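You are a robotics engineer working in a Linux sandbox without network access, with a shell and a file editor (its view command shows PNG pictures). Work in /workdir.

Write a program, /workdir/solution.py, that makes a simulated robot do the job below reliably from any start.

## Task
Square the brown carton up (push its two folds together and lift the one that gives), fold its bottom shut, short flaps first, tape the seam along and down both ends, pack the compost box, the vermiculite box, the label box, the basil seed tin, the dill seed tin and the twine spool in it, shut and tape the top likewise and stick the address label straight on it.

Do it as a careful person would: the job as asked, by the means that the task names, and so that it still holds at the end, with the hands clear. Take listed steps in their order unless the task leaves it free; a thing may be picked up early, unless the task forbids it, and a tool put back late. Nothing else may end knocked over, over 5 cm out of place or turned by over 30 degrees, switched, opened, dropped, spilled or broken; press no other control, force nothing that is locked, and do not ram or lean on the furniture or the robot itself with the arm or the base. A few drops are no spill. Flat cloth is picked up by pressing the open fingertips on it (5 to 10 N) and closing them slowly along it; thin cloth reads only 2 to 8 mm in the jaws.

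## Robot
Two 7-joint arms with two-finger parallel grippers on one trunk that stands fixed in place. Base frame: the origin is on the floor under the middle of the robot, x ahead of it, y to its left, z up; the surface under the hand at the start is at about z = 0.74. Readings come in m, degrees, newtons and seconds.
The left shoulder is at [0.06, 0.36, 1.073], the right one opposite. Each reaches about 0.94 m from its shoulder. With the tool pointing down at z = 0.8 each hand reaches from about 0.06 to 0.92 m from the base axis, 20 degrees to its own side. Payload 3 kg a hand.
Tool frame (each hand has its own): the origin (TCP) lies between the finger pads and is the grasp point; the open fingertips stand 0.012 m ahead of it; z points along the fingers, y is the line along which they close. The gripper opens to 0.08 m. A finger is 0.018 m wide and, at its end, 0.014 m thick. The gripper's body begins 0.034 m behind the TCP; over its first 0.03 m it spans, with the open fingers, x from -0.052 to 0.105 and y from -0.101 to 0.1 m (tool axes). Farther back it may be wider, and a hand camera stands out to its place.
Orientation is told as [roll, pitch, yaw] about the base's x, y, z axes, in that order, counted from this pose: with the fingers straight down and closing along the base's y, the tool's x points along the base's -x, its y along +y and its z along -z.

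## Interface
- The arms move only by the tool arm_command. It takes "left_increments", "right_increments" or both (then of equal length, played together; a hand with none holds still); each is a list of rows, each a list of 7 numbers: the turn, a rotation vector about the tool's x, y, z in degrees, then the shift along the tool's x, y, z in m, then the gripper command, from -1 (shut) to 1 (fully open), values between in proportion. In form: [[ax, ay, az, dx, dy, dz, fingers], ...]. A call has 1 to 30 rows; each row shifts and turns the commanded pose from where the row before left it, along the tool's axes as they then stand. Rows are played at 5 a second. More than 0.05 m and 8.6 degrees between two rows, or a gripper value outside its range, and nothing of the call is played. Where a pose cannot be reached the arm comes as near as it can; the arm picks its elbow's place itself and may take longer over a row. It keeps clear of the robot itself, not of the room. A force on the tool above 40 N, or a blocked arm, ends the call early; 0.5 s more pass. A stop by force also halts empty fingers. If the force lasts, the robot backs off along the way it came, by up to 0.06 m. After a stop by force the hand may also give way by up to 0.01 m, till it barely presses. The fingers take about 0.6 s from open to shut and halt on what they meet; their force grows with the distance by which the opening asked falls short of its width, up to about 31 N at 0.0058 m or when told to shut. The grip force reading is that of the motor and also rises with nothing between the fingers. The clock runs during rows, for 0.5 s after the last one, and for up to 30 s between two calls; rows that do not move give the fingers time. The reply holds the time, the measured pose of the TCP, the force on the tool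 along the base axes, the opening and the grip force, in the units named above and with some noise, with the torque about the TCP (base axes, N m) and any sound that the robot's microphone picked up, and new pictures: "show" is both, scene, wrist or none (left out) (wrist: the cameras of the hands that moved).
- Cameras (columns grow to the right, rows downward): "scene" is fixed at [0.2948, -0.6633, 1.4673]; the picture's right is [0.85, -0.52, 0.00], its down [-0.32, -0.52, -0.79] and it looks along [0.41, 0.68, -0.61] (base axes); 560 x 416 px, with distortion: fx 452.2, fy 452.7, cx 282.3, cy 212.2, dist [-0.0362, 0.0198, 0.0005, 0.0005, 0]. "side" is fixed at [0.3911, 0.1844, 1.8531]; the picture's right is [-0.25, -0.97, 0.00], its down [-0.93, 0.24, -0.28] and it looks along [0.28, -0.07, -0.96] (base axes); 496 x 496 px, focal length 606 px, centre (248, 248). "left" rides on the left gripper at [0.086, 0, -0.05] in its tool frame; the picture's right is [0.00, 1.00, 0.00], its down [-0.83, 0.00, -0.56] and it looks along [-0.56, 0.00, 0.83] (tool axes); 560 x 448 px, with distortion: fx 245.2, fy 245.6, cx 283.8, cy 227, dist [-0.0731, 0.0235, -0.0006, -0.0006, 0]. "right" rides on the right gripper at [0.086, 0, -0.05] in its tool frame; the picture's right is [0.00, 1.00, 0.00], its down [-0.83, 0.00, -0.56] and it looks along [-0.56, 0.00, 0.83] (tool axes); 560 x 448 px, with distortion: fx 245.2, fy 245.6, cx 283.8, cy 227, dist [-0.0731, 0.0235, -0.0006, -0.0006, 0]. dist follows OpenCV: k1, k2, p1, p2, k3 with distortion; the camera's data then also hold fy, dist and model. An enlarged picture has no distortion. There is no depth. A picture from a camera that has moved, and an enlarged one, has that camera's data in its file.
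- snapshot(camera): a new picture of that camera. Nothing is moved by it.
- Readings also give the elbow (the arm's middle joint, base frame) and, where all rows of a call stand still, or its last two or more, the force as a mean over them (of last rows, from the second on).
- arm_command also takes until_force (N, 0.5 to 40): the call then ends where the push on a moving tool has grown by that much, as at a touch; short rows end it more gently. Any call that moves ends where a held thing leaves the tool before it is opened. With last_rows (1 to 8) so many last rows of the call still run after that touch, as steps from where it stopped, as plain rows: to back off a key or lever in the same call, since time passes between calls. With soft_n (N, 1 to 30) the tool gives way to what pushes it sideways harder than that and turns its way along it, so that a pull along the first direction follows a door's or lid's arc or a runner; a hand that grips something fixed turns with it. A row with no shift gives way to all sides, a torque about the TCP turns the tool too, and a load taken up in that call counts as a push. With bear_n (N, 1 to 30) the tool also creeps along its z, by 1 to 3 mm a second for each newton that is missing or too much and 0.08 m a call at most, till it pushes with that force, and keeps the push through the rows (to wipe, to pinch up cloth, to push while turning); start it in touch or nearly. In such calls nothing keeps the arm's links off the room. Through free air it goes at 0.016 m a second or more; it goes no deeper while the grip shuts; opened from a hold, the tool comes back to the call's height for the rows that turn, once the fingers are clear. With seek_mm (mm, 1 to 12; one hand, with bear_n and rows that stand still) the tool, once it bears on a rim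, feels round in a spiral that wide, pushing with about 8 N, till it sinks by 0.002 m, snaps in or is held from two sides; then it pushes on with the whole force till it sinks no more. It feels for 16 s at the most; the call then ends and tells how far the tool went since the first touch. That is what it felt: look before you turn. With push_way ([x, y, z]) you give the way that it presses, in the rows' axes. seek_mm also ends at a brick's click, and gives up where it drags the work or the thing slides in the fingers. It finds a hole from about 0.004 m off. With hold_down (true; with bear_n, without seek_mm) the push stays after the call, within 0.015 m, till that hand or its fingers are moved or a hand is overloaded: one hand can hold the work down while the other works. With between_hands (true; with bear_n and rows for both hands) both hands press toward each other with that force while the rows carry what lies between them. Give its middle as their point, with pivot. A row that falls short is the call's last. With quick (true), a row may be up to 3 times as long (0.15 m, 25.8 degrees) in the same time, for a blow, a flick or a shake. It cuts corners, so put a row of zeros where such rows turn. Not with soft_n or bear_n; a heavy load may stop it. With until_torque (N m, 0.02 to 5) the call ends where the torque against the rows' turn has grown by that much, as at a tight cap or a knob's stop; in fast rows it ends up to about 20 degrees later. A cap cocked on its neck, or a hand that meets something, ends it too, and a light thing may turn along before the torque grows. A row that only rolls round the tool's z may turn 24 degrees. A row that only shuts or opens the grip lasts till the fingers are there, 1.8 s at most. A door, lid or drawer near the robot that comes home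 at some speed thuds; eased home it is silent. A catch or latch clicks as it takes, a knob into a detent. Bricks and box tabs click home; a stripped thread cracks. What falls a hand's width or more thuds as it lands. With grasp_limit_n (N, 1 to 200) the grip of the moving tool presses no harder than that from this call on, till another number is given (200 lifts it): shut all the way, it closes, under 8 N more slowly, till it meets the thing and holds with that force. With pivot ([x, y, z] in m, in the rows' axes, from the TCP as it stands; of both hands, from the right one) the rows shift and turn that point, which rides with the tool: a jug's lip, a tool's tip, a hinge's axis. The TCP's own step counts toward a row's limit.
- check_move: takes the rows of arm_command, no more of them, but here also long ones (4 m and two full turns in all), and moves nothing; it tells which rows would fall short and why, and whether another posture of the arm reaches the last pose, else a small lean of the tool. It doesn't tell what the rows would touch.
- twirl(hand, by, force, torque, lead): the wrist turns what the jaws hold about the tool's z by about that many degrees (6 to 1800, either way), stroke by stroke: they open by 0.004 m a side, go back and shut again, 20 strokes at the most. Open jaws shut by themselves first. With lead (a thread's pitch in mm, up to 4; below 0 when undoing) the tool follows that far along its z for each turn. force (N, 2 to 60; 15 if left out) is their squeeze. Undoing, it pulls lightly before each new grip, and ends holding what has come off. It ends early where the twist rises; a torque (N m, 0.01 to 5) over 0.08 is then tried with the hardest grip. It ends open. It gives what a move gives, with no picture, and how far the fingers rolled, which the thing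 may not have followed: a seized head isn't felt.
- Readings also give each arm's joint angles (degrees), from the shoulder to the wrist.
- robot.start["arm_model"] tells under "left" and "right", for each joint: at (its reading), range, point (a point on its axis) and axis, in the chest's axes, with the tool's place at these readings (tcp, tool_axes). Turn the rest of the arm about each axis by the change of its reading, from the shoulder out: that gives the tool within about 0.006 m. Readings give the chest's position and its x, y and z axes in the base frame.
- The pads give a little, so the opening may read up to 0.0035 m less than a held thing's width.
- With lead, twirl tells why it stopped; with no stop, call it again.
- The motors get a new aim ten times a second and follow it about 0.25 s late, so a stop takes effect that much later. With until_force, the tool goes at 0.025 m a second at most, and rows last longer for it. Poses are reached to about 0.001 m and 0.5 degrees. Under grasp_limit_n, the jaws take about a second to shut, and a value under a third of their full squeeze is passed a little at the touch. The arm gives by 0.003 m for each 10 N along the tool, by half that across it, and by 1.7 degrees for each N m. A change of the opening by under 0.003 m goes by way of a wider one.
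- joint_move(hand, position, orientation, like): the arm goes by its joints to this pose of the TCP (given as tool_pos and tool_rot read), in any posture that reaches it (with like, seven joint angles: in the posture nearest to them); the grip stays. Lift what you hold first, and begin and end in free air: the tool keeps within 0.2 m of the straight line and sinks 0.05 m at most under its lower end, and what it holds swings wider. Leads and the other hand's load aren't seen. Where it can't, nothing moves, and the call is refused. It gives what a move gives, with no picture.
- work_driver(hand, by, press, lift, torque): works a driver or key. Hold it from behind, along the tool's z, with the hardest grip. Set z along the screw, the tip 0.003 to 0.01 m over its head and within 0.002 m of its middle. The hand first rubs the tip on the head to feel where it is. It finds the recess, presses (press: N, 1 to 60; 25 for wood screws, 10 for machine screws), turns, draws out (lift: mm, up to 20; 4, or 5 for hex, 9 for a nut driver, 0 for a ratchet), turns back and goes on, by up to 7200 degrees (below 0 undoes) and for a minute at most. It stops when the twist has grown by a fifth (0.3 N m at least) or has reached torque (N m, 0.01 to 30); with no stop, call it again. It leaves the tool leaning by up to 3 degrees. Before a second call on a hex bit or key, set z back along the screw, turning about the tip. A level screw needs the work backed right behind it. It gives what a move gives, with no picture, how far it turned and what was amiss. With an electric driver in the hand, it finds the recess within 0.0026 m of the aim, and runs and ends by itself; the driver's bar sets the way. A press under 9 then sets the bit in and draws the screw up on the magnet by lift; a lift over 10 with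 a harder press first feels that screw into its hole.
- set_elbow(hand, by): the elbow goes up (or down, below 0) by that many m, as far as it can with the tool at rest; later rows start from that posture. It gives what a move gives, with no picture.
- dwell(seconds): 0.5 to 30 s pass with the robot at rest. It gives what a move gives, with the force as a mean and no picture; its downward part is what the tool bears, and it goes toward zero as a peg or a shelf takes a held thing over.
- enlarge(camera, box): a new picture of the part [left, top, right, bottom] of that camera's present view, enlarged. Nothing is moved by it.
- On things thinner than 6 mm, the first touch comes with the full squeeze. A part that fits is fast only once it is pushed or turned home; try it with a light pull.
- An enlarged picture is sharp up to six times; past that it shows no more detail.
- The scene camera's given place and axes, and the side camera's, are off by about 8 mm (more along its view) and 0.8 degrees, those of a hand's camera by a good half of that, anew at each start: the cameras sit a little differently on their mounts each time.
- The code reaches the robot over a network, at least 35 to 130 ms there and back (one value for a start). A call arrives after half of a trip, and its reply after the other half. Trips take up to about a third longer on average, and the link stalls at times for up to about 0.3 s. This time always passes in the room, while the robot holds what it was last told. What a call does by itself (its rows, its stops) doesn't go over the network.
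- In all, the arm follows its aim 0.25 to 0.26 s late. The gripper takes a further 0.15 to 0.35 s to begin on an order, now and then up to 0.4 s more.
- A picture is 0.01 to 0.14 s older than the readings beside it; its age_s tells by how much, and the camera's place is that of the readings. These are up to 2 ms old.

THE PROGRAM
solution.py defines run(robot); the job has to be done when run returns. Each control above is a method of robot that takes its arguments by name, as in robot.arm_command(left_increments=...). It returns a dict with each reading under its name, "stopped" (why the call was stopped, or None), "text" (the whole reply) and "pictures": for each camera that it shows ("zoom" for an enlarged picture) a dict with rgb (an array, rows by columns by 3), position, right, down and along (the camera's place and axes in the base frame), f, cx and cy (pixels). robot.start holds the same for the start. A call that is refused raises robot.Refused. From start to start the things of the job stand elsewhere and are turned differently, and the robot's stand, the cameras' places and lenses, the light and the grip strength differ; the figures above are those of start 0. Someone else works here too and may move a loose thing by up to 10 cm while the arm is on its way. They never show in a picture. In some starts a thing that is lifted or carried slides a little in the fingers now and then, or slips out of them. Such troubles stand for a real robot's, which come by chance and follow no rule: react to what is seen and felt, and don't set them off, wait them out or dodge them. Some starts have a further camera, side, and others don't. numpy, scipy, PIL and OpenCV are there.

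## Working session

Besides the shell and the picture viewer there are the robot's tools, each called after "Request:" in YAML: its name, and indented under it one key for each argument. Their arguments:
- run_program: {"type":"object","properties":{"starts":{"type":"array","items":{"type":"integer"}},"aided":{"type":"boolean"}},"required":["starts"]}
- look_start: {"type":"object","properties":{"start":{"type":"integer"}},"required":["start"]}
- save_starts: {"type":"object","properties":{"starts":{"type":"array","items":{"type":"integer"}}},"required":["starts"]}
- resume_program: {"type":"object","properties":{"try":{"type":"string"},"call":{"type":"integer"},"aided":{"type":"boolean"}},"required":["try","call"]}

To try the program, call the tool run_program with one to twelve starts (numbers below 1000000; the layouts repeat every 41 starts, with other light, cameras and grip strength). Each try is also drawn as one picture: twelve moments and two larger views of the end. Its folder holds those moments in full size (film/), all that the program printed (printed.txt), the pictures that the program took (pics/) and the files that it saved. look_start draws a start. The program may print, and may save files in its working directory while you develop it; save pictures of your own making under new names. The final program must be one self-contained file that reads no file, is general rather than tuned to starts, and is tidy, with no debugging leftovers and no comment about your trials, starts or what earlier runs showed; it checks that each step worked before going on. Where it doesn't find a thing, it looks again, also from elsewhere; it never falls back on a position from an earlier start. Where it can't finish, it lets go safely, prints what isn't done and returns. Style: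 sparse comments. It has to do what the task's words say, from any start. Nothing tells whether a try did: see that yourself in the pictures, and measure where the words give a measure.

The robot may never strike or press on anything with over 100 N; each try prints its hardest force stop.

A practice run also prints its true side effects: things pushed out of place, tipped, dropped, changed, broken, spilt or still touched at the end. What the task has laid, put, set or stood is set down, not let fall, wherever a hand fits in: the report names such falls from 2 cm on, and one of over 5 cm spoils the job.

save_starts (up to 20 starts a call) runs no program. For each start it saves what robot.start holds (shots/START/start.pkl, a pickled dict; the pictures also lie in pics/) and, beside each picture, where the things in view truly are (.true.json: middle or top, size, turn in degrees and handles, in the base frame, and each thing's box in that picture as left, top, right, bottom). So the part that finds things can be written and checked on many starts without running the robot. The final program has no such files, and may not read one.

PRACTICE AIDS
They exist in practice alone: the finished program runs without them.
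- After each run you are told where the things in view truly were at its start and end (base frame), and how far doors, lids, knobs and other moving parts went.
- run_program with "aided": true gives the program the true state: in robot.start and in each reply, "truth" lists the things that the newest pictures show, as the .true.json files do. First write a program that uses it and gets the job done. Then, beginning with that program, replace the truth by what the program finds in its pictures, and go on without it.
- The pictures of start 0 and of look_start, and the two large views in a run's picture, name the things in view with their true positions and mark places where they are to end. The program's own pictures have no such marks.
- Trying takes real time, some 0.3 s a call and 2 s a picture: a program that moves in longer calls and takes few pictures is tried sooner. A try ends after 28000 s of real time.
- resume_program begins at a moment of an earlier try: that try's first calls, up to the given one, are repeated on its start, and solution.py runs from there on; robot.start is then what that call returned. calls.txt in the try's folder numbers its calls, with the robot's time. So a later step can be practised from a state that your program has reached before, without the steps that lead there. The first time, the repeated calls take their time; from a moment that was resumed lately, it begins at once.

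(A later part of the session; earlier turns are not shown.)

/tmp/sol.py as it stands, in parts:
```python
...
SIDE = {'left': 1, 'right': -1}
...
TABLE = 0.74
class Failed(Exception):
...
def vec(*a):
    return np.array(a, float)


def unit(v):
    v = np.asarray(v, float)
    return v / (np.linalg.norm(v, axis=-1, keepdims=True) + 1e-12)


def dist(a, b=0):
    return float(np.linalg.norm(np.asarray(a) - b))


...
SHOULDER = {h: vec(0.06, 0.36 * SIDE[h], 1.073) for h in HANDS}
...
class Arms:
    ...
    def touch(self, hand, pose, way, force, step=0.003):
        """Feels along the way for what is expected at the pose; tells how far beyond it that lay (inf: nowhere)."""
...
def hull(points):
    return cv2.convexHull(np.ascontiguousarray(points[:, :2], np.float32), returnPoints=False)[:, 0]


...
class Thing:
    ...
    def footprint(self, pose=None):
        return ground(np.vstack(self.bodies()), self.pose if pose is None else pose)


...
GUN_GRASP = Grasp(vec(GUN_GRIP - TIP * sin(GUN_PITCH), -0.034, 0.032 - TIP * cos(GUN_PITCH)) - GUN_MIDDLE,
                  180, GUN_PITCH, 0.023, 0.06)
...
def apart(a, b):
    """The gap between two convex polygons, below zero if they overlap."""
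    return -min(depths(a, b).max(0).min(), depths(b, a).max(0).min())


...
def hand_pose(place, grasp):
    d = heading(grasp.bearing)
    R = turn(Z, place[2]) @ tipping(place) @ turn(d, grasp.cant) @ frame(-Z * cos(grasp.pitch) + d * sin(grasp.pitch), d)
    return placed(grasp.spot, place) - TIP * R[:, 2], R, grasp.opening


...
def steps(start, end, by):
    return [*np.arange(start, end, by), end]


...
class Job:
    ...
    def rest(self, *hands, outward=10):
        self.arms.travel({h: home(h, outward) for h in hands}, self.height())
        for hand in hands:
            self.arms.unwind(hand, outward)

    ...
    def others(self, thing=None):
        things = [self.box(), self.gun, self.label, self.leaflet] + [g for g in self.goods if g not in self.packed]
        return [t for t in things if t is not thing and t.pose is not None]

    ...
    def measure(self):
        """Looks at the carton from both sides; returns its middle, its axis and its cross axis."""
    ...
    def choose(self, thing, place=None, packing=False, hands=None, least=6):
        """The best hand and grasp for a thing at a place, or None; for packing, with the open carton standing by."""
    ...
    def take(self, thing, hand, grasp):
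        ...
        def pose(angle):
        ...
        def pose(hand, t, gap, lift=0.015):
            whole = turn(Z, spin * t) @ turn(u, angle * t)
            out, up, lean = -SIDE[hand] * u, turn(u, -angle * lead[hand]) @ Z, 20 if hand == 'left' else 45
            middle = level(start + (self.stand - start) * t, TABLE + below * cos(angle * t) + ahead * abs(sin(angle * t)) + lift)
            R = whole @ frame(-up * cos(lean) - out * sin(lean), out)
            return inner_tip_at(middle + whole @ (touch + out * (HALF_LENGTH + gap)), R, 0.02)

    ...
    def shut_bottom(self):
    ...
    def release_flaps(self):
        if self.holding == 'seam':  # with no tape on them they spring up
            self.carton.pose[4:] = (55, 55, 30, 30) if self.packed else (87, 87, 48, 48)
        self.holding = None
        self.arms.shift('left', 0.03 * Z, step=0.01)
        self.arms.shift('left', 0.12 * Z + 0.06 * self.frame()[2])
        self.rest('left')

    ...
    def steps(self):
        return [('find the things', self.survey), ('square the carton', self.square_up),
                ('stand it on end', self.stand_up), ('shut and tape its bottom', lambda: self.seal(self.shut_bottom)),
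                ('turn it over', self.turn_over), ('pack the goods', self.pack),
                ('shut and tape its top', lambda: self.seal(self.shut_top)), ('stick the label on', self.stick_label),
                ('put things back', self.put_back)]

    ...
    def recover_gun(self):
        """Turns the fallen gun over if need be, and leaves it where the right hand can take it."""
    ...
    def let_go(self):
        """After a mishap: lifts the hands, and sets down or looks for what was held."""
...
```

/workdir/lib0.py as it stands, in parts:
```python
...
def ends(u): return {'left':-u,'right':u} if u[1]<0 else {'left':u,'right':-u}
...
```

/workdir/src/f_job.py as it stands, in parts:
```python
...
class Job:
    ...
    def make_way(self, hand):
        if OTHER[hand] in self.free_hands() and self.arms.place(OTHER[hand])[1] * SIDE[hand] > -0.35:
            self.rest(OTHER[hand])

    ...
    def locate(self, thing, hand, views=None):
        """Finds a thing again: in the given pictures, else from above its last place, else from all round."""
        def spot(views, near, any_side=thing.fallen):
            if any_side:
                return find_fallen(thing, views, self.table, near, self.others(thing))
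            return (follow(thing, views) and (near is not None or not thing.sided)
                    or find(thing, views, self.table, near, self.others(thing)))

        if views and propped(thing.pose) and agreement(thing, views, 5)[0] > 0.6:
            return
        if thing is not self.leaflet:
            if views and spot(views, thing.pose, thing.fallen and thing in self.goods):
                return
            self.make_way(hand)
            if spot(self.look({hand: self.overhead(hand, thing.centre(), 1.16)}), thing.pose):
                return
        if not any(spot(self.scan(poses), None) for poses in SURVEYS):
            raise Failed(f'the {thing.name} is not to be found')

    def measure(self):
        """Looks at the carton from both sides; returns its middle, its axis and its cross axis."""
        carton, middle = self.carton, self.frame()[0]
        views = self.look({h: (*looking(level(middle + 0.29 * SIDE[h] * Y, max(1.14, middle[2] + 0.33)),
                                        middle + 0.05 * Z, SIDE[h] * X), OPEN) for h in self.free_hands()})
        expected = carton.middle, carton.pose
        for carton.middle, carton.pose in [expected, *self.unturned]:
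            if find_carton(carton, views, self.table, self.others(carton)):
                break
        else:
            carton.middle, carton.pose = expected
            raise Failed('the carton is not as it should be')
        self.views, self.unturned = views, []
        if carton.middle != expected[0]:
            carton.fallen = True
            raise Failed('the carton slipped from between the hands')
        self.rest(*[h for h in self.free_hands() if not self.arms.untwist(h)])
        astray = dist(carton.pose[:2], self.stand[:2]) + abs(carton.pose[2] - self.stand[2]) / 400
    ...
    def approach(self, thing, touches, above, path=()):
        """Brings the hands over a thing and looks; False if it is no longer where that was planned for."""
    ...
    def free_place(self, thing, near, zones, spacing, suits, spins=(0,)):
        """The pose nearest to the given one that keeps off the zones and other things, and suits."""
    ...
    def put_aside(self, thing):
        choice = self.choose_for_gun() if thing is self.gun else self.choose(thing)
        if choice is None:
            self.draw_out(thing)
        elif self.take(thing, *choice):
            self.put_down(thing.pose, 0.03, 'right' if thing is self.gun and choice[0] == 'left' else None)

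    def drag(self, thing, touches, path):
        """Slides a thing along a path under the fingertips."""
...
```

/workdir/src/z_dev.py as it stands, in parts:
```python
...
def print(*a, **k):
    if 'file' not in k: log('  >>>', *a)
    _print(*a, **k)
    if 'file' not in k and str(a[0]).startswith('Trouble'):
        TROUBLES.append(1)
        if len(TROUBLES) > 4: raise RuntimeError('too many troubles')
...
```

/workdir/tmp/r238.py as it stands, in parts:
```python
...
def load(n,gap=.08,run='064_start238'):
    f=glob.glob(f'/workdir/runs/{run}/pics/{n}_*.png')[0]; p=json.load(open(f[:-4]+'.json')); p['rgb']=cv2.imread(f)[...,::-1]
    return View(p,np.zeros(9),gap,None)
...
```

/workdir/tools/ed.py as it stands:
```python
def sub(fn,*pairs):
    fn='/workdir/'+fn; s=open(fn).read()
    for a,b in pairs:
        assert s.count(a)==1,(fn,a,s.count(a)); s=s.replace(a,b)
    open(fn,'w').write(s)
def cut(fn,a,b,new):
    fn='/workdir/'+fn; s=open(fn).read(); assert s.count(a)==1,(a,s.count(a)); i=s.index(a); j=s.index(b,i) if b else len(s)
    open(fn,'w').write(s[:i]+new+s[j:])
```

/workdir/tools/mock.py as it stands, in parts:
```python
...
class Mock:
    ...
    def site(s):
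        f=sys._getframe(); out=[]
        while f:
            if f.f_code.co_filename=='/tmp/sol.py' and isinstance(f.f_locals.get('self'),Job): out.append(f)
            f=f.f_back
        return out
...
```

```bash
cd /workdir; sed -n 1,135p src/e_plan.py; cat tmp/mfuzz.py; tail -30 runs/065_start238/calls.txt | cut -c1-200
```

```text
# ---------------------------------------------------------------- finding room

# Where both arms work well on the standing carton, and the table space that they need there and for squaring.
STANDS = [vec(x, y, -55) for x, y in ((0.46, -0.035), (0.452, -0.03), (0.445, -0.025))]
UPRIGHT_YAW = -58  # folding the top flaps turns the carton back by a few degrees
STAND_ZONE = vec((-0.21, -0.19, 0), (0.285, -0.19, 0), (0.285, 0.1, 0), (0.23, 0.16, 0), (-0.21, 0.16, 0))
SQUARE_ZONE = vec(*[(x, k * y, 0) for x, y in ((-0.335, 0.04), (-0.25, 0.128), (0.22, 0.128), (0.3, 0.04)) for k in (1, -1)])
PEEL_ZONE = block(-0.225, -0.125, -0.032, 0.032, 0, 0)
ARMS_ZONE = block(0, 0.76, -0.8, 0.8, 0, 0)

Grasp = namedtuple('Grasp', 'spot bearing pitch width opening cant', defaults=[0])
GUN_GRIP, GUN_PITCH = 0.18, 25
GUN_AXES = vec((-cos(GUN_PITCH), 0, -sin(GUN_PITCH)), (0, -1, 0), (-sin(GUN_PITCH), 0, cos(GUN_PITCH)))
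GUN_GRASP = Grasp(vec(GUN_GRIP - TIP * sin(GUN_PITCH), -0.034, 0.032 - TIP * cos(GUN_PITCH)) - GUN_MIDDLE,
                  180, GUN_PITCH, 0.023, 0.06)
GUN_REGRIP = 0.045
OVERTURNED_GRASP = Grasp(level(GUN_GRASP.spot * (1, -1, 1) + GUN_REGRIP * X, 0.013), 180, GUN_PITCH + 3.5, 0.023, 0.06)
GUN_HUB = vec(0.1036, -0.06, 0.053) - GUN_MIDDLE
LEAFLET_GRASPS = [Grasp(vec(0, 0.0408, 0.243), b, pitch, 0.002, 0.07, -29.3 * cos(b)) for b in (0, 180) for pitch in (0, 20)]


def facing(d):
    """Gives each hand the one of the two opposite directions that lies on its side."""
    d = d if d[1] + 0.3 * d[0] > 0 else -d
    return {'left': d, 'right': -d}


def apart(a, b):
    """The gap between two convex polygons, below zero if they overlap."""
    return -min(depths(a, b).max(0).min(), depths(b, a).max(0).min())


def hand_points(gap):
    fingers = [(x, k * (gap / 2 + y * thick), z) for x in (-0.009, 0, 0.009) for k in (1, -1) for y in (0, 1)
               for z, thick in ((TIP, 0.014), (0, 0.018), (-0.011, 0.022), (-0.022, 0.026))]
    body = [(k * x, y, z) for y in np.linspace(-0.102, 0.102, 15) for k in (1, -1)
            for x, z in ((0.02, -0.034), (0.03, -0.06), (0.03, -0.105))]
    camera = [(x, y, z) for y in (-0.016, 0, 0.016) for x, z in
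              ((-0.052, -0.042), (-0.052, -0.078), (0.05, -0.05), (0.075, -0.04), (0.097, -0.048), (0.109, -0.067))]
    wrist = [(r * cos(a), r * sin(a), z) for a in range(0, 360, 30) for r, z in ((0.06, -0.13), (0.08, -0.19), (0.11, -0.23))]
    return np.array(fingers + body + camera + wrist)


def walls(things, place=None):
    return [ConvexHull(placed(body, t.pose if place is None else place)).equations for t in things for body in t.bodies()]


def benches(table):
    """Higher furniture may stand right beside the table."""
    (x, y), size, yaw = cv2.minAreaRect(table.astype(np.float32))
    return [ConvexHull(placed(block(size[k % 2] / 2 + 0.01, 2, -2, 2, -1, 0.12), (x, y, yaw + 90 * k))).equations
            for k in range(4)]


def room(pose, obstacles):
    points = pose[0] + hand_points(pose[2]) @ pose[1].T
    gaps = [(points @ planes[:, :3].T + planes[:, 3]).max(1).min() for planes in obstacles]
    return min(gaps + [4 * (points[:, 2].min() - TABLE)])


def hand_pose(place, grasp):
    d = heading(grasp.bearing)
    R = turn(Z, place[2]) @ tipping(place) @ turn(d, grasp.cant) @ frame(-Z * cos(grasp.pitch) + d * sin(grasp.pitch), d)
    return placed(grasp.spot, place) - TIP * R[:, 2], R, grasp.opening


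def good_grasps(good, packing):
    """For packing, a box is taken aslant near one end, so that it reaches down to the carton's floor."""
    length, width, height = good.size
    ways = [(b, width) for b in (range(0, 360, 30) if good.period == 0 else (0, 180))]
    if not packing and good.period and length < 0.072:
        ways += [(90, length), (270, length)]
    holds = [good.hold] if packing else [(0, pitch, min(0.02, height - 0.009)) for pitch in (0, 14, 28)]
    return [Grasp((height - depth) * Z - back * heading(b), b, pitch, w, min(OPEN, w + slack))
            for b, w in ways for back, pitch, depth in holds for slack in (0.022, 0.013)]


def gun_grasps(gun):
    """Where the gun is propped up, the hand may be less tilted than it: the jaws then turn the handle straight."""
    grasp = OVERTURNED_GRASP if gun.overturned else GUN_GRASP
    return [grasp._replace(cant=cant) for cant in (range(-30, 31, 5) if propped(gun.pose) else (0,))]


def carrying_grasps(gun):
    """Upright grasps, which need less room, but serve only to move the gun."""
    spot = vec(0.2, -0.034, 0.021) - GUN_MIDDLE
    spot = level(spot * (1, -1, 1), 0.016) if gun.overturned else spot
    return [grasp._replace(spot=spot, bearing=b, pitch=pitch) for grasp in gun_grasps(gun)
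            for b, pitch in ((180, 12), (180, 0), (0, 0), (0, -12))]


def touches_on(spot, gap):
    return [Grasp(spot, b, pitch, gap, gap) for b in range(0, 360, 30) for pitch in (0, 14, 28)]


def best_grasp(place, grasps, obstacles, hands=HANDS, least=6):
    best = (-np.inf, None)
    for grasp in grasps:
        pose = hand_pose(place, grasp)
        free = min(room(pose, obstacles), room(shifted(pose, 0.06 * Z), obstacles))
        for hand in hands if free > 0.004 else ():
            (q, margin), (_, above) = (natural(hand, pose[0] + up * Z, pose[1]) for up in (0, 0.07))
            if min(margin, above) > least and twisted(q[None])[0] < 45 / least:
                score = (min(margin, above, 24) / 12 + min(free, 0.016) / 0.008 + 20 * (grasp.opening - grasp.width)
                         - grasp.pitch / 50 - abs(grasp.cant) / 8 - abs(q[6] + 60) / 300 - abs(q[4]) / 100
                         - 2 * dist(pose[0][:2], SHOULDER[hand][:2]))
                best = max(best, (score, (hand, grasp)), key=lambda b: b[0])
    return best[1]


def flat_touches(start, goal):
    """Where the fingertips lie on the flat carton to slide it: about its middle, in reach and clear of the other arm."""
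    left = 0 if facing(heading(goal[2]))['left'] @ heading(goal[2]) > 0 else 180
    for off in (0, 0.025, -0.025, 0.045, -0.045):
        spots = {(h, b): 0.12 * heading(b) + vec(off, 0.055 * SIDE[h] * cos(start[2]) ** 5, 0.0115)
                 for h, b in zip(HANDS, (left, 180 - left))}
        reach = {h: dist(placed(spot, start)[:2], SHOULDER[h][:2]) for (h, _), spot in spots.items()}
        if max(reach.values()) < 0.775:
            break
    return {h: Grasp(spot, b, -10 * (0.42 < reach[h] < 0.62), 0.06, 0.06) for (h, b), spot in spots.items()}


def moved(thing, pose, shift=0.012, spin=8):
    return dist(thing.pose[:2], pose[:2]) > shift or thing.period > 0 and abs(wrap(thing.pose[2] - pose[2])) > spin


def drag_path(start, goal, lag):
    spin = wrap(goal[2] - start[2])
    return [vec(*(start[:2] + (goal[:2] - start[:2]) * t), start[2] + spin * t ** lag) for t in np.linspace(0, 1, 13)]


def plan_work(flat, loose, stuck, fixed, table):
    """Picks the places for squaring and for standing the carton that have the fewest things in the way."""
import sys; A=[int(a) for a in sys.argv[1:]]; sys.argv=['x']
__name__='m'; exec(open('/workdir/tools/mock.py').read()); FAST=True
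import copy
for n in A:
    rng=np.random.default_rng(n); lay=pickle.load(open(f'/workdir/tmp/lays/{n}.pkl','rb'))
    m0=Mock(lay,True); job=m0.job=Job(m0)
    def find(t,*a,**k):
        if t.pose is None: t.pose=lay[0][t.name].copy()
        return True
    follow=lambda *a:True; agreement=lambda *a:(1,1); fit=lambda *a,**k:0; hub_slip=lambda v:np.zeros(3); coloured=lambda v,p,c:float(len(v)>1); Job.tape_contrast=lambda j:1
    bare_cells=lambda v:np.c_[lay[1],np.full(len(lay[1]),TABLE)]
    for name,step in job.steps()[:3]: step()
    job.shut_bottom(); job.measure(); job.take(job.gun,*job.choose(job.gun,hands=['right'],least=2)); job.rest('right'); m0.notes={}; job.views=[]
    for trial in range(8):
        m=copy.deepcopy(m0); job=m.job; t0=time.time(); over=bool(trial%2); g=Gun(); g.lay(over)
        while True:
            g.pose=vec(rng.uniform(.35,.88),rng.uniform(-.62,0),rng.uniform(-180,180))
            if depth_in(job.table,g.pose[None])[0]>.06 and all(min(apart(ground(b,g.pose),t.footprint()) for b in g.bodies())>0 for t in job.others(job.gun)): break
        P=g.pose.copy(); S=[0]
        def find_fallen(t,*a):
            if not S[0]: t.lay(over); t.pose=P.copy(); S[0]=1
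            return True
        _ac=m.arm_command; used=[]
        def ac(_ac=_ac,m=m,**kw):
            names=[f.f_code.co_name for f in m.site()]
            if 'grasp_limit_n' in kw and names[0]=='take': used.append((m.site()[0].f_locals['hand'][0],m.site()[0].f_locals['grasp'].pitch))
            if names[0]=='drag' and 'drag' not in used: used.append('drag')
            if 'pass_gun' in names and 'grasp_limit_n' in kw:
                for h in HANDS:
                    if kw.get(h+'_increments',[[0]])[0][-1]==-1: m.held[h]='tape gun'
            if 'pass_gun' in names: kw.pop('until_force',None)
            return _ac(**kw)
        m.arm_command=ac; m.held.pop('right'); m.g['right']=0
        try:
            job.let_go(); job.recover_gun(); print(n,P,over,'ok',round(m.t-m0.t),'s cpu',round(time.time()-t0),used,flush=True)
        except Failed as e: print(n,P,over,'FAILED',e,used,[f'{f.name}:{f.lineno}' for f in traceback.extract_tb(e.__traceback__)][1:],flush=True)
        for k,v in m.notes.items():
            if not (k[1].startswith("arms close") and v[0]>.03 or 'margin' in k[1] or 'GUN' in k[1] or 'swing' in k[1] or 'pass_gun' in k[0] and 'arm' in k[1]): print('      ',k[0][-40:],k[1],round(v[0],3))
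405 852.4 s arm_command
406 852.6 s snapshot
407 852.7 s snapshot
408 854.2 s joint_move
409 857.2 s arm_command
410 859.1 s joint_move
411 862.4 s arm_command
412 862.5 s snapshot
413 869.7 s arm_command
414 869.8 s snapshot
415 876.7 s arm_command
416 878.5 s arm_command
417 880.3 s arm_command
418 884.2 s arm_command
419 885.4 s joint_move
420 887.9 s arm_command
421 888.0 s snapshot
422 888.1 s snapshot
423 889.6 s joint_move
424 892.7 s arm_command
425 894.7 s joint_move
426 897.9 s arm_command
427 898.0 s snapshot
428 905.1 s arm_command
429 905.2 s snapshot
430 912.4 s arm_command
431 914.2 s arm_command
432 916.0 s arm_command
433 919.9 s arm_command
434 921.1 s joint_move
```

View /workdir/runs/065_start238/film.png

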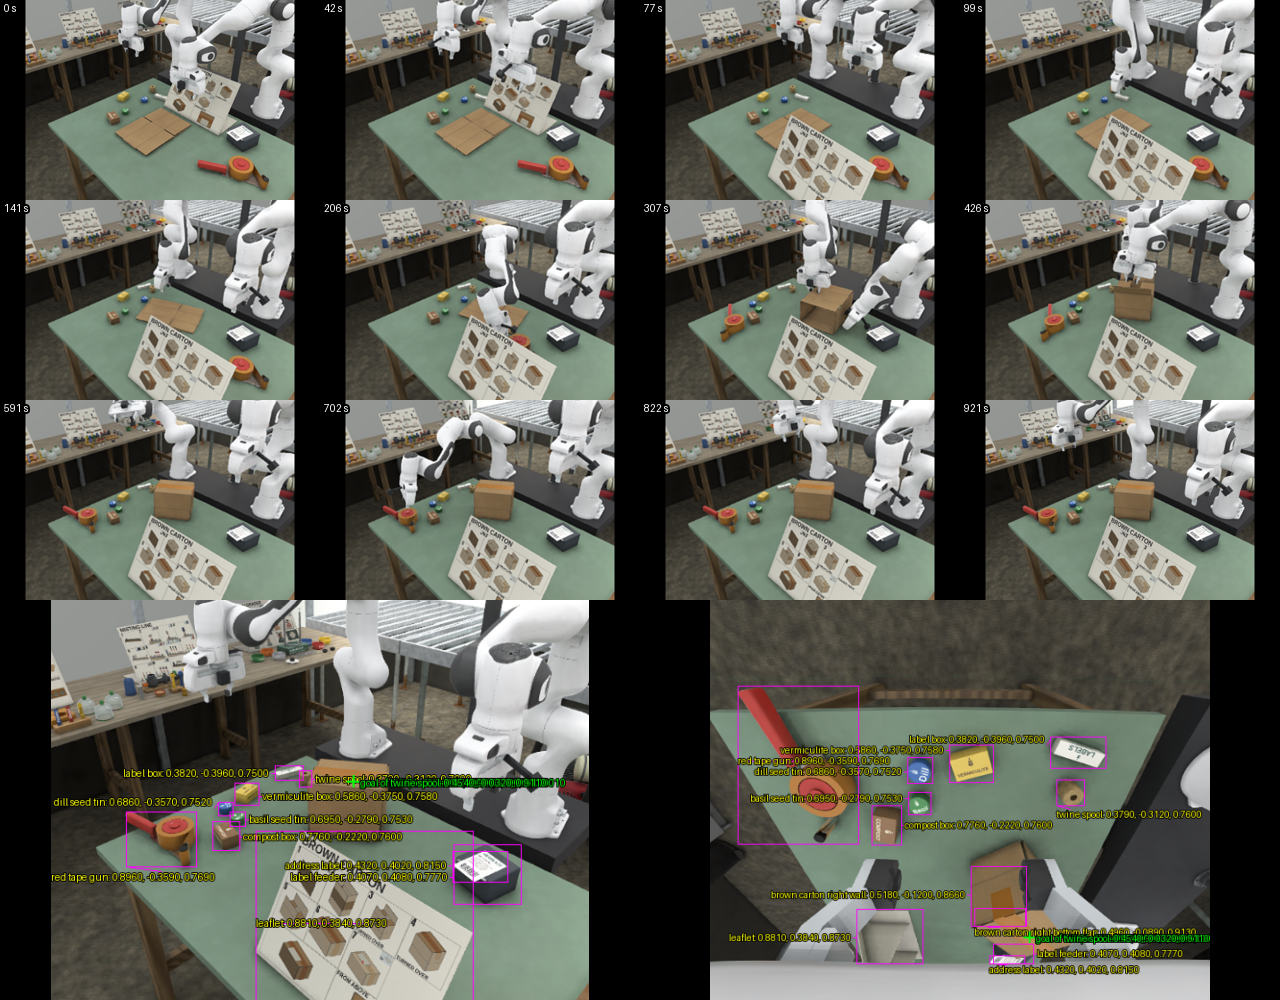

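```bash
cd /workdir; grep -n "^RETRIES" src/*.py; cat > tmp/m238.py <<'EOF'
import sys; sys.argv=['x']
__name__='m'; exec(open('/workdir/tools/mock.py').read()); FAST=True
import copy
n=33
lay=pickle.load(open(f'/workdir/tmp/lays/{n}.pkl','rb'))
m0=Mock(lay,True); job=m0.job=Job(m0)
def find(t,*a,**k):
    if t.pose is None: t.pose=lay[0][t.name].copy()
    return True
follow=lambda *a:True; agreement=lambda *a:(1,1); fit=lambda *a,**k:0; hub_slip=lambda v:np.zeros(3); coloured=lambda v,p,c:float(len(v)>1); Job.tape_contrast=lambda j:1
bare_cells=lambda v:np.c_[lay[1],np.full(len(lay[1]),TABLE)]
for name,step in job.steps()[:3]: step()
job.shut_bottom(); job.measure(); job.take(job.gun,*job.choose(job.gun,hands=['right'],least=2)); job.rest('right'); m0.notes={}; job.views=[]
job.release_flaps(); job.carton.pose[4:]=90
print([(t.name,t.pose.round(3)) for t in job.others()], job.homes[job.gun], job.table.min(0), job.table.max(0))
T={'compost':(0.776,-0.222),'basil':(0.695,-0.279),'dill':(0.686,-0.357),'vermic':(0.586,-0.375),'label box':(0.382,-0.396),'twine':(0.379,-0.312)}
for g in job.goods:
    for k,v in T.items():
        if k in g.name: g.pose=vec(*v,g.pose[2])
for P in (vec(.896,-.359,100),vec(.896,-.359,-80),vec(.89,-.35,-70),vec(.9,-.365,-88)):
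    m=copy.deepcopy(m0); job=m.job; t0=time.time(); S=[0]
    def find_fallen(t,*a):
        if not S[0]: t.lay(False); t.pose=P.copy(); S[0]=1
        return True
    _ac=m.arm_command; used=[]
    def ac(_ac=_ac,m=m,**kw):
        names=[f.f_code.co_name for f in m.site()]
        if 'grasp_limit_n' in kw and names[0]=='take': used.append((m.site()[0].f_locals['thing'].name,m.site()[0].f_locals['hand'][0],m.site()[0].f_locals['grasp'].pitch))
        if names[0]=='drag' and 'drag' not in used[-1:]: used.append('drag')
        return _ac(**kw)
    m.arm_command=ac; m.held.pop('right'); m.g['right']=0
    try:
        job.let_go(); print('handle',hand_pose(job.gun.pose,GUN_GRASP)[0].round(3)); job.recover_gun(); print(n,P,'ok',round(m.t-m0.t),'s cpu',round(time.time()-t0),used,[(t.name,t.pose.round(3)) for t in job.goods+[job.gun]],flush=True)
    except Failed as e: print(n,P,'FAILED',e,used,[f'{f.name}:{f.lineno}' for f in traceback.extract_tb(e.__traceback__)][1:],flush=True)
    for k,v in m.notes.items():
        if not (k[1].startswith("arms close") and v[0]>.03 or 'margin' in k[1] or 'GUN' in k[1] or 'swing' in k[1]): print('      ',k[0][-40:],k[1],round(v[0],3))
EOF
timeout 120 python3 tmp/m238.py
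```

```text
src/f_job.py:74:RETRIES = 3
[('carton', array([  0.46 ,  -0.035, -55.   ,   0.   ,  90.   ,  90.   ,  90.   ,  90.   ])), ('tape gun', array([  0.889,  -0.237, 238.479])), ('address label', array([  0.432,   0.402, 166.   ])), ('leaflet', array([ 0.881,  0.368, 90.   ])), ('compost box', array([ 0.776, -0.222, 76.   ])), ('vermiculite box', array([   0.586,   -0.375, -164.   ])), ('label box', array([  0.384,  -0.396, -16.   ])), ('basil seed tin', array([   0.694,   -0.278, -162.   ])), ('dill seed tin', array([   0.686,   -0.358, -114.   ])), ('twine spool', array([   0.379,   -0.312, -122.   ]))] [  0.619   0.483 298.479] [ 0.204 -0.474] [1.068 0.758]
handle [ 0.872 -0.322  0.772]
33 [  0.896  -0.359 100.   ] FAILED there is no free place for the tape gun [] ['recover_gun:2198', 'put_aside:1518', 'draw_out:1557', 'free_place:1500']
handle [ 0.92  -0.396  0.772]
33 [  0.896  -0.359 -80.   ] FAILED there is no free place for the tape gun [] ['recover_gun:2198', 'put_aside:1518', 'draw_out:1557', 'free_place:1500']
handle [ 0.92  -0.383  0.772]
33 [  0.89  -0.35 -70.  ] FAILED there is no free place for the tape gun [] ['recover_gun:2198', 'put_aside:1518', 'draw_out:1557', 'free_place:1500']
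handle [ 0.919 -0.405  0.772]
33 [  0.9    -0.365 -88.   ] FAILED there is no free place for the tape gun [] ['recover_gun:2198', 'put_aside:1518', 'draw_out:1557', 'free_place:1500']
```

View /workdir/runs/065_start239/film.png

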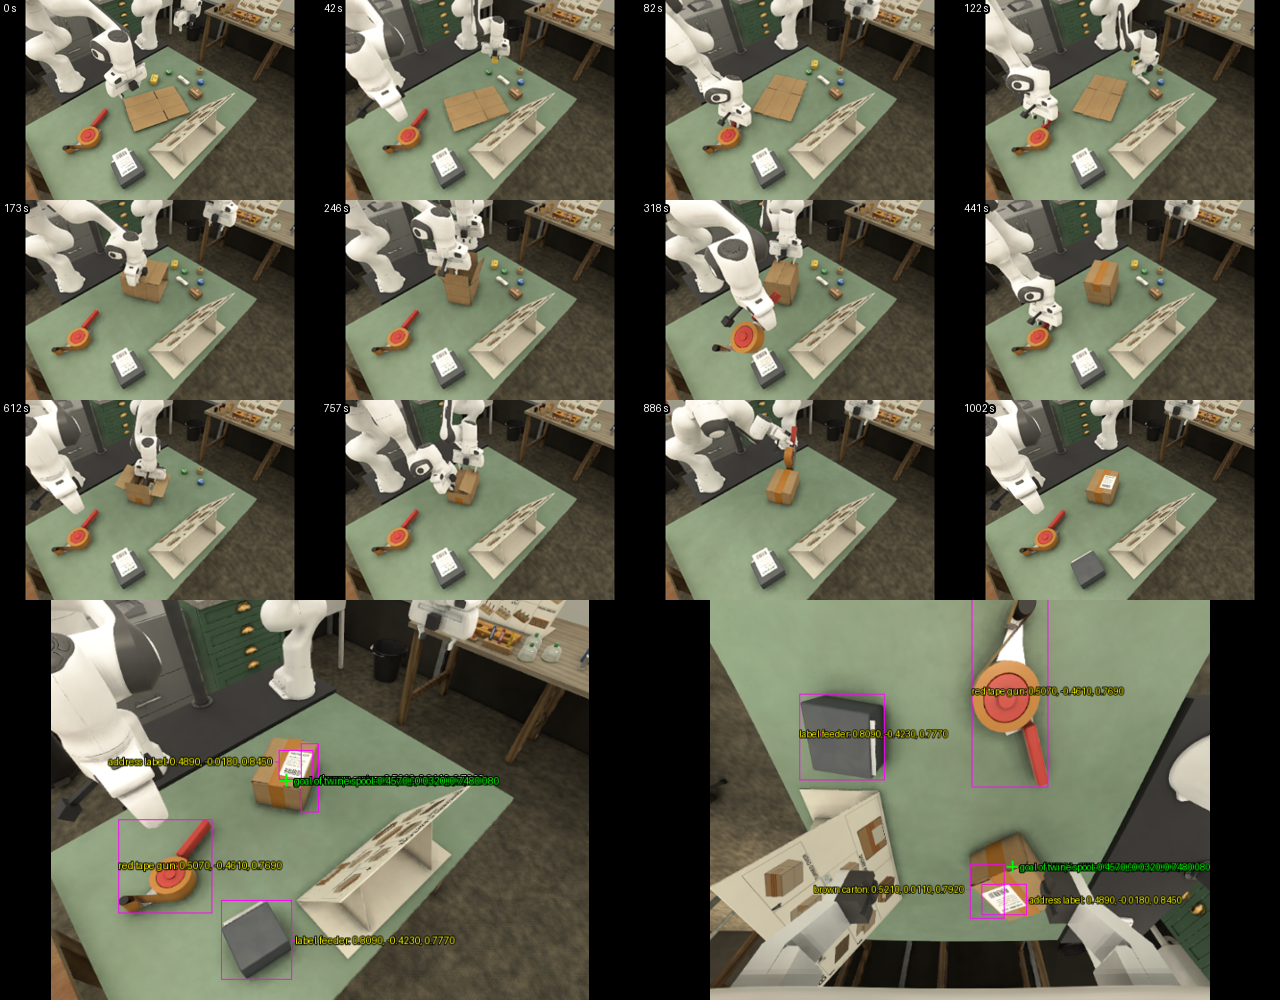

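```bash
cd /workdir; cp -r src src_065; PYTHONPATH=tools python3 - <<'EOF'
from ed import *
sub('src/f_job.py',
("""        self.make_way(hand)
        if self.approach(thing, {hand: touch._replace(opening=0.06)}, touch.spot[2] + 0.06):
            self.homes.setdefault(thing, thing.pose)
            self.drag(thing, {hand: touch}, [self.free_place(thing, thing.pose[:3], [], 0.015, suits)])
""",
"""        self.make_way(hand)
        if self.approach(thing, {hand: touch._replace(opening=0.06)}, touch.spot[2] + 0.06):
            self.homes.setdefault(thing, thing.pose)
            try:
                place = self.free_place(thing, thing.pose[:3], [], 0.015, suits)
            except Failed:
                return self.clear_round(thing, hand)
            self.drag(thing, {hand: touch}, [place])

    def clear_round(self, thing, hand):
        \"\"\"Takes away the nearest good that lies between a thing and the arm.\"\"\"
        inward = 0.2 * unit(SHOULDER[hand][:2] - thing.pose[:2])
        lane = thing.footprint() + np.array([(0, 0), inward, (inward[0], -0.12 * SIDE[hand])])[:, None]
        lane = lane.reshape(-1, 2)[hull(lane.reshape(-1, 2))]
        goods = [g for g in self.others(thing) if g in self.goods and apart(lane, g.footprint()) < 0.015 and self.choose(g)]
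        if not goods:
            raise Failed(f'the {thing.name} is hemmed in')
        zones, self.zones = self.zones, self.zones + [lane]
        try:
            self.put_aside(min(goods, key=lambda g: dist(g.pose[:2], thing.pose[:2])))
        finally:
            self.zones = zones
"""))
EOF
grep -n -A6 "^def hull\|^def ground\|def footprint\|^def depths" src/*.py; sed -n 1,12p tools/build.py; grep -n "solution\|src" tools/mock.py | head
```

```text
src/c_see.py:21:def hull(points):
src/c_see.py-22-    return cv2.convexHull(np.ascontiguousarray(points[:, :2], np.float32), returnPoints=False)[:, 0]
src/c_see.py-23-
src/c_see.py-24-
src/c_see.py:25:def depths(polygon, points):
src/c_see.py-26-    inward = unit(np.roll(polygon, -1, 0) - polygon)[:, ::-1] * (-1, 1)
src/c_see.py-27-    return points[:, :2] @ inward.T - (polygon * inward).sum(1)
src/c_see.py-28-
src/c_see.py-29-
src/c_see.py-30-def depth_in(polygon, points):
src/c_see.py-31-    """How far the points lie inside a convex counter-clockwise polygon (below zero: outside)."""
--
src/c_see.py:51:def ground(points, pose):
src/c_see.py-52-    points = placed(points, pose)[:, :2]
src/c_see.py-53-    return points[hull(points)]
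src/c_see.py-54-
src/c_see.py-55-
src/c_see.py-56-class Thing:
src/c_see.py-57-    """Convex parts on the table; the pose is x, y, yaw and any shape values."""
--
src/c_see.py:86:    def footprint(self, pose=None):
src/c_see.py-87-        return ground(np.vstack(self.bodies()), self.pose if pose is None else pose)
src/c_see.py-88-
src/c_see.py-89-
src/c_see.py-90-class View:
src/c_see.py-91-    """A hand camera's picture, with colours measured against the bare table.
src/c_see.py-92-
import sys,glob,pickle
# build.py final | build.py LAST [RUN STEP]
src=''.join(open(f).read() for f in sorted(glob.glob('/workdir/src/[a-y]_*.py')))
if sys.argv[1]!='final':
    res=None
    if len(sys.argv)>2:
        res=glob.glob(f'/workdir/runs/{sys.argv[2]}')[0]+f'/state{sys.argv[3]}.pkl'; print('resume at call',pickle.load(open(res,'rb'))[0])
    src+=open('/workdir/src/z_dev.py').read()+f'LAST={sys.argv[1]}\nRESUME={res!r}\n'
compile(src,'solution.py','exec'); open('/workdir/solution.py','w').write(src); print(src.count('\n'),'lines')
5:src=''.join(open(f).read() for f in sorted(glob.glob('/workdir/src/[a-y]_*.py')))
6:open(f'/tmp/sol{os.getpid()}.py','w').write(src); os.replace(f'/tmp/sol{os.getpid()}.py','/tmp/sol.py'); exec(compile(src,'/tmp/sol.py','exec'))
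```

```bash
cd /workdir; PYTHONPATH=tools python3 - <<'EOF'
from ed import *
sub('src/f_job.py',
("""        lane = thing.footprint() + np.array([(0, 0), inward, (inward[0], -0.12 * SIDE[hand])])[:, None]
        lane = lane.reshape(-1, 2)[hull(lane.reshape(-1, 2))]
""",
"""        swept = np.vstack([thing.footprint() + shift for shift in (0, inward, (inward[0], -0.12 * SIDE[hand]))])
        lane = swept[hull(swept)]
"""))
EOF
timeout 170 python3 tmp/m238.py | tail -n +2 | cut -c1-600
```

```text
handle [ 0.872 -0.322  0.772]
33 [  0.896  -0.359 100.   ] ok 61 s cpu 8 [('compost box', 'r', 0), 'drag'] [('compost box', array([ 0.791, -0.087, 76.   ])), ('vermiculite box', array([   0.586,   -0.375, -164.   ])), ('label box', array([  0.382,  -0.396, -16.   ])), ('basil seed tin', array([   0.695,   -0.279, -162.   ])), ('dill seed tin', array([   0.686,   -0.357, -114.   ])), ('twine spool', array([   0.379,   -0.312, -122.   ])), ('tape gun', array([  0.791,  -0.284, 100.   ]))]
handle [ 0.92  -0.396  0.772]
33 [  0.896  -0.359 -80.   ] ok 64 s cpu 8 [('compost box', 'r', 14), 'drag'] [('compost box', array([ 0.716,  0.003, 76.   ])), ('vermiculite box', array([   0.586,   -0.375, -164.   ])), ('label box', array([  0.382,  -0.396, -16.   ])), ('basil seed tin', array([   0.695,   -0.279, -162.   ])), ('dill seed tin', array([   0.686,   -0.357, -114.   ])), ('twine spool', array([   0.379,   -0.312, -122.   ])), ('tape gun', array([  0.806,  -0.269, -80.   ]))]
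handle [ 0.92  -0.383  0.772]
33 [  0.89  -0.35 -70.  ] ok 122 s cpu 22 [('compost box', 'r', 0), ('dill seed tin', 'r', 0), ('basil seed tin', 'r', 0), 'drag'] [('compost box', array([ 0.776, -0.042, 76.   ])), ('vermiculite box', array([   0.586,   -0.375, -164.   ])), ('label box', array([  0.382,  -0.396, -16.   ])), ('basil seed tin', array([   0.695,    0.081, -162.   ])), ('dill seed tin', array([   0.686,    0.003, -114.   ])), ('twine spool', array([   0.379,   -0.312, -122.   ])), ('tape gun', array([  0.785,  -0.275, -70.   ]))]
       t_aside:1520>put_down:1513>set_down:1477 right ARM near carton -0.012
handle [ 0.919 -0.405  0.772]
33 [  0.9    -0.365 -88.   ] ok 63 s cpu 8 [('compost box', 'r', 14), 'drag'] [('compost box', array([ 0.731, -0.027, 76.   ])), ('vermiculite box', array([   0.586,   -0.375, -164.   ])), ('label box', array([  0.382,  -0.396, -16.   ])), ('basil seed tin', array([   0.695,   -0.279, -162.   ])), ('dill seed tin', array([   0.686,   -0.357, -114.   ])), ('twine spool', array([   0.379,   -0.312, -122.   ])), ('tape gun', array([  0.825,  -0.275, -88.   ]))]
```

```bash
cd /workdir; python3 - <<'EOF'
from PIL import Image
rs=['064_start233','064_start235','064_start237','065_start240','065_start242']
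W=Image.new('RGB',(1280,400*len(rs)))
for k,r in enumerate(rs):
    im=Image.open(f'runs/{r}/film.png').convert('RGB'); W.paste(im.crop((0,600,1280,1000)),(0,400*k))
W.save('tmp/ends.png')
EOF
for r in 064_start233 064_start235 064_start237 065_start239 065_start240 065_start242; do echo $r; cat runs/$r/printed.txt; done
```

```text
064_start233
The carton is packed, taped and labelled.
064_start235
Trouble: the tape gun slipped out of the fingers.
Trouble: stopped in row 8 (right hand): the held thing left the tool.
Trouble: the tape gun slipped out of the fingers.
The carton is packed, taped and labelled.
064_start237
Trouble: the tape gun slipped out of the fingers.
Trouble: the tape gun slipped out of the fingers.
Trouble: stopped in row 8 (left hand): the held thing left the tool.
The carton is packed, taped and labelled.
065_start239
The carton is packed, taped and labelled.
065_start240
The carton is packed, taped and labelled.
065_start242
The carton is packed, taped and labelled.
```

View /workdir/tmp/ends.png

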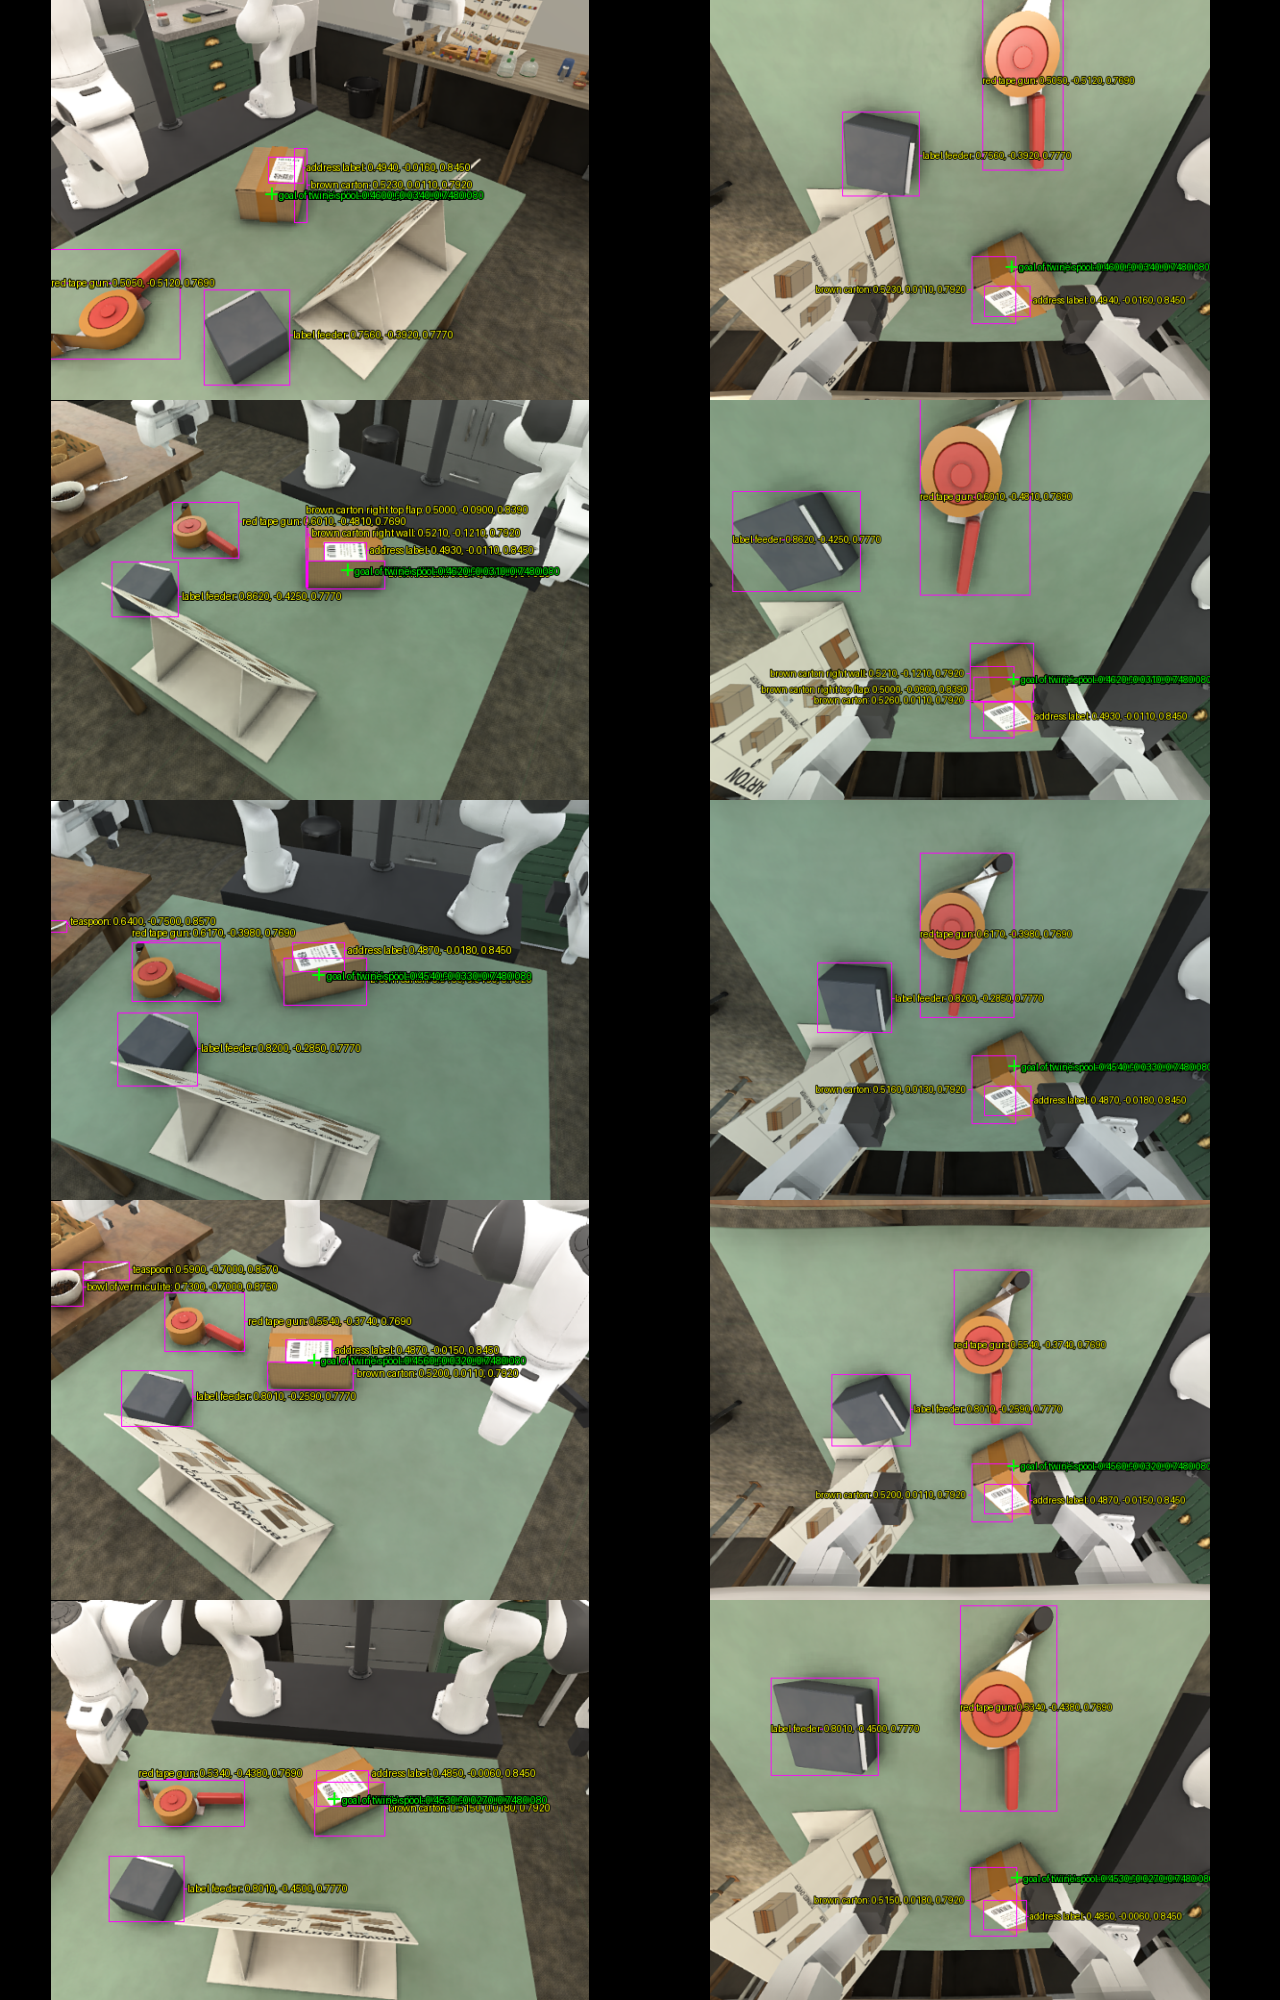

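```bash
cd /workdir; python3 tools/build.py final; diff runs/065_start239/solution.py solution.py; python3 -m pyflakes solution.py 2>/dev/null | head; (timeout 60 python3 tools/mock.py 33 | tail -4 | cut -c1-200) & (timeout 60 python3 tools/mock.py 39 | tail -4| cut -c1-200); wait; for r in runs/06[0-5]_*; do echo $r $(stat -c '%w' $r | cut -c12-19) $(stat -c '%y' $r/solution.py | cut -c12-19) $(ls -tr --time-style=full-iso -l $r/pics | sed -n '2p;$p' | awk '{print substr($7,1,8)}') $(stat -c '%y' $r/film.png | cut -c12-19) $(tail -1 $r/calls.txt); done
```

```text
2267 lines
1557c1557,1575
<             self.drag(thing, {hand: touch}, [self.free_place(thing, thing.pose[:3], [], 0.015, suits)])
---
>             try:
>                 place = self.free_place(thing, thing.pose[:3], [], 0.015, suits)
>             except Failed:
>                 return self.clear_round(thing, hand)
>             self.drag(thing, {hand: touch}, [place])
> 
>     def clear_round(self, thing, hand):
>         """Takes away the nearest good that lies between a thing and the arm."""
>         inward = 0.2 * unit(SHOULDER[hand][:2] - thing.pose[:2])
>         swept = np.vstack([thing.footprint() + shift for shift in (0, inward, (inward[0], -0.12 * SIDE[hand]))])
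>         lane = swept[hull(swept)]
>         goods = [g for g in self.others(thing) if g in self.goods and apart(lane, g.footprint()) < 0.015 and self.choose(g)]
>         if not goods:
>             raise Failed(f'the {thing.name} is hemmed in')
>         zones, self.zones = self.zones, self.zones + [lane]
>         try:
>             self.put_aside(min(goods, key=lambda g: dist(g.pose[:2], thing.pose[:2])))
>         finally:
>             self.zones = zones
     92 stand_up:1772>tumble:1729 left wrist spin -105.34 
     93 stand_up:1772>tumble:1732 left wrist spin -104.717 
     231 pack:2047>open_top:2044>splay:1809 right wrist spin -107.847 
     233 pack:2047>open_top:2044>splay:1810 right wrist spin -107.846 
     177 stand_up:1772>tumble:1740 left wrist spin -124.866 
     314 pack:2047>open_top:2044>splay:1809 right wrist spin -107.847 
     316 pack:2047>open_top:2044>splay:1810 right wrist spin -107.846 
     631 put_back:1594>put_down:1513>set_down:1477 left margin j4 4.935 
runs/060_start209 09:42:34 09:42:34 00:00:00 00:00:00 00:00:00 456 955.5 s joint_move
runs/060_start211 09:42:33 09:42:33 00:00:00 00:00:00 00:00:00 466 980.2 s joint_move
runs/060_start213 09:42:34 09:42:34 00:00:00 00:00:00 00:00:00 665 1392.0 s joint_move
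runs/060_start220 09:42:36 09:42:36 00:00:00 00:00:00 00:00:00 524 1041.4 s snapshot
runs/061_start214 11:58:52 11:58:52 00:00:00 00:00:00 00:00:00 458 918.4 s joint_move
runs/061_start217 11:58:55 11:58:55 00:00:00 00:00:00 00:00:00 586 1163.8 s joint_move
runs/061_start221 11:58:52 11:58:52 00:00:00 00:00:00 00:00:00 456 908.8 s joint_move
runs/061_start222 11:58:52 11:58:52 00:00:00 00:00:00 00:00:00 624 1250.3 s joint_move
runs/062_start224 12:50:05 12:50:05 00:00:00 00:00:00 00:00:00 689 1351.0 s joint_move
runs/062_start225 12:50:08 12:50:08 00:00:00 00:00:00 00:00:00 462 912.5 s joint_move
runs/062_start226 12:50:08 12:50:08 00:00:00 00:00:00 00:00:00 487 972.8 s joint_move
runs/062_start227 12:50:07 12:50:07 00:00:00 00:00:00 00:00:00 549 999.6 s joint_move
runs/063_start228 13:56:34 13:56:34 00:00:00 00:00:00 00:00:00 588 1175.2 s joint_move
runs/063_start229 13:56:35 13:56:35 00:00:00 00:00:00 00:00:00 490 981.9 s joint_move
runs/063_start231 13:56:33 13:56:33 00:00:00 00:00:00 00:00:00 469 967.9 s joint_move
runs/063_start232 13:56:34 13:56:34 00:00:00 00:00:00 00:00:00 513 1022.1 s joint_move
runs/064_start233 14:28:28 14:28:28 00:00:00 00:00:00 00:00:00 485 947.2 s joint_move
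runs/064_start235 14:28:27 14:28:27 00:00:00 00:00:00 00:00:00 535 1054.3 s joint_move
runs/064_start237 14:28:28 14:28:28 00:00:00 00:00:00 00:00:00 533 1072.8 s joint_move
runs/064_start238 14:28:28 14:28:28 00:00:00 00:00:00 00:00:00 247 471.5 s arm_command
runs/065_start238 15:11:27 15:11:27 00:00:00 00:00:00 00:00:00 434 921.1 s joint_move
runs/065_start239 15:11:26 15:11:26 00:00:00 00:00:00 00:00:00 489 1002.2 s joint_move
runs/065_start240 15:11:26 15:11:26 00:00:00 00:00:00 00:00:00 470 961.6 s joint_move
runs/065_start242 15:11:27 15:11:27 00:00:00 00:00:00 00:00:00 491 978.0 s joint_move
```

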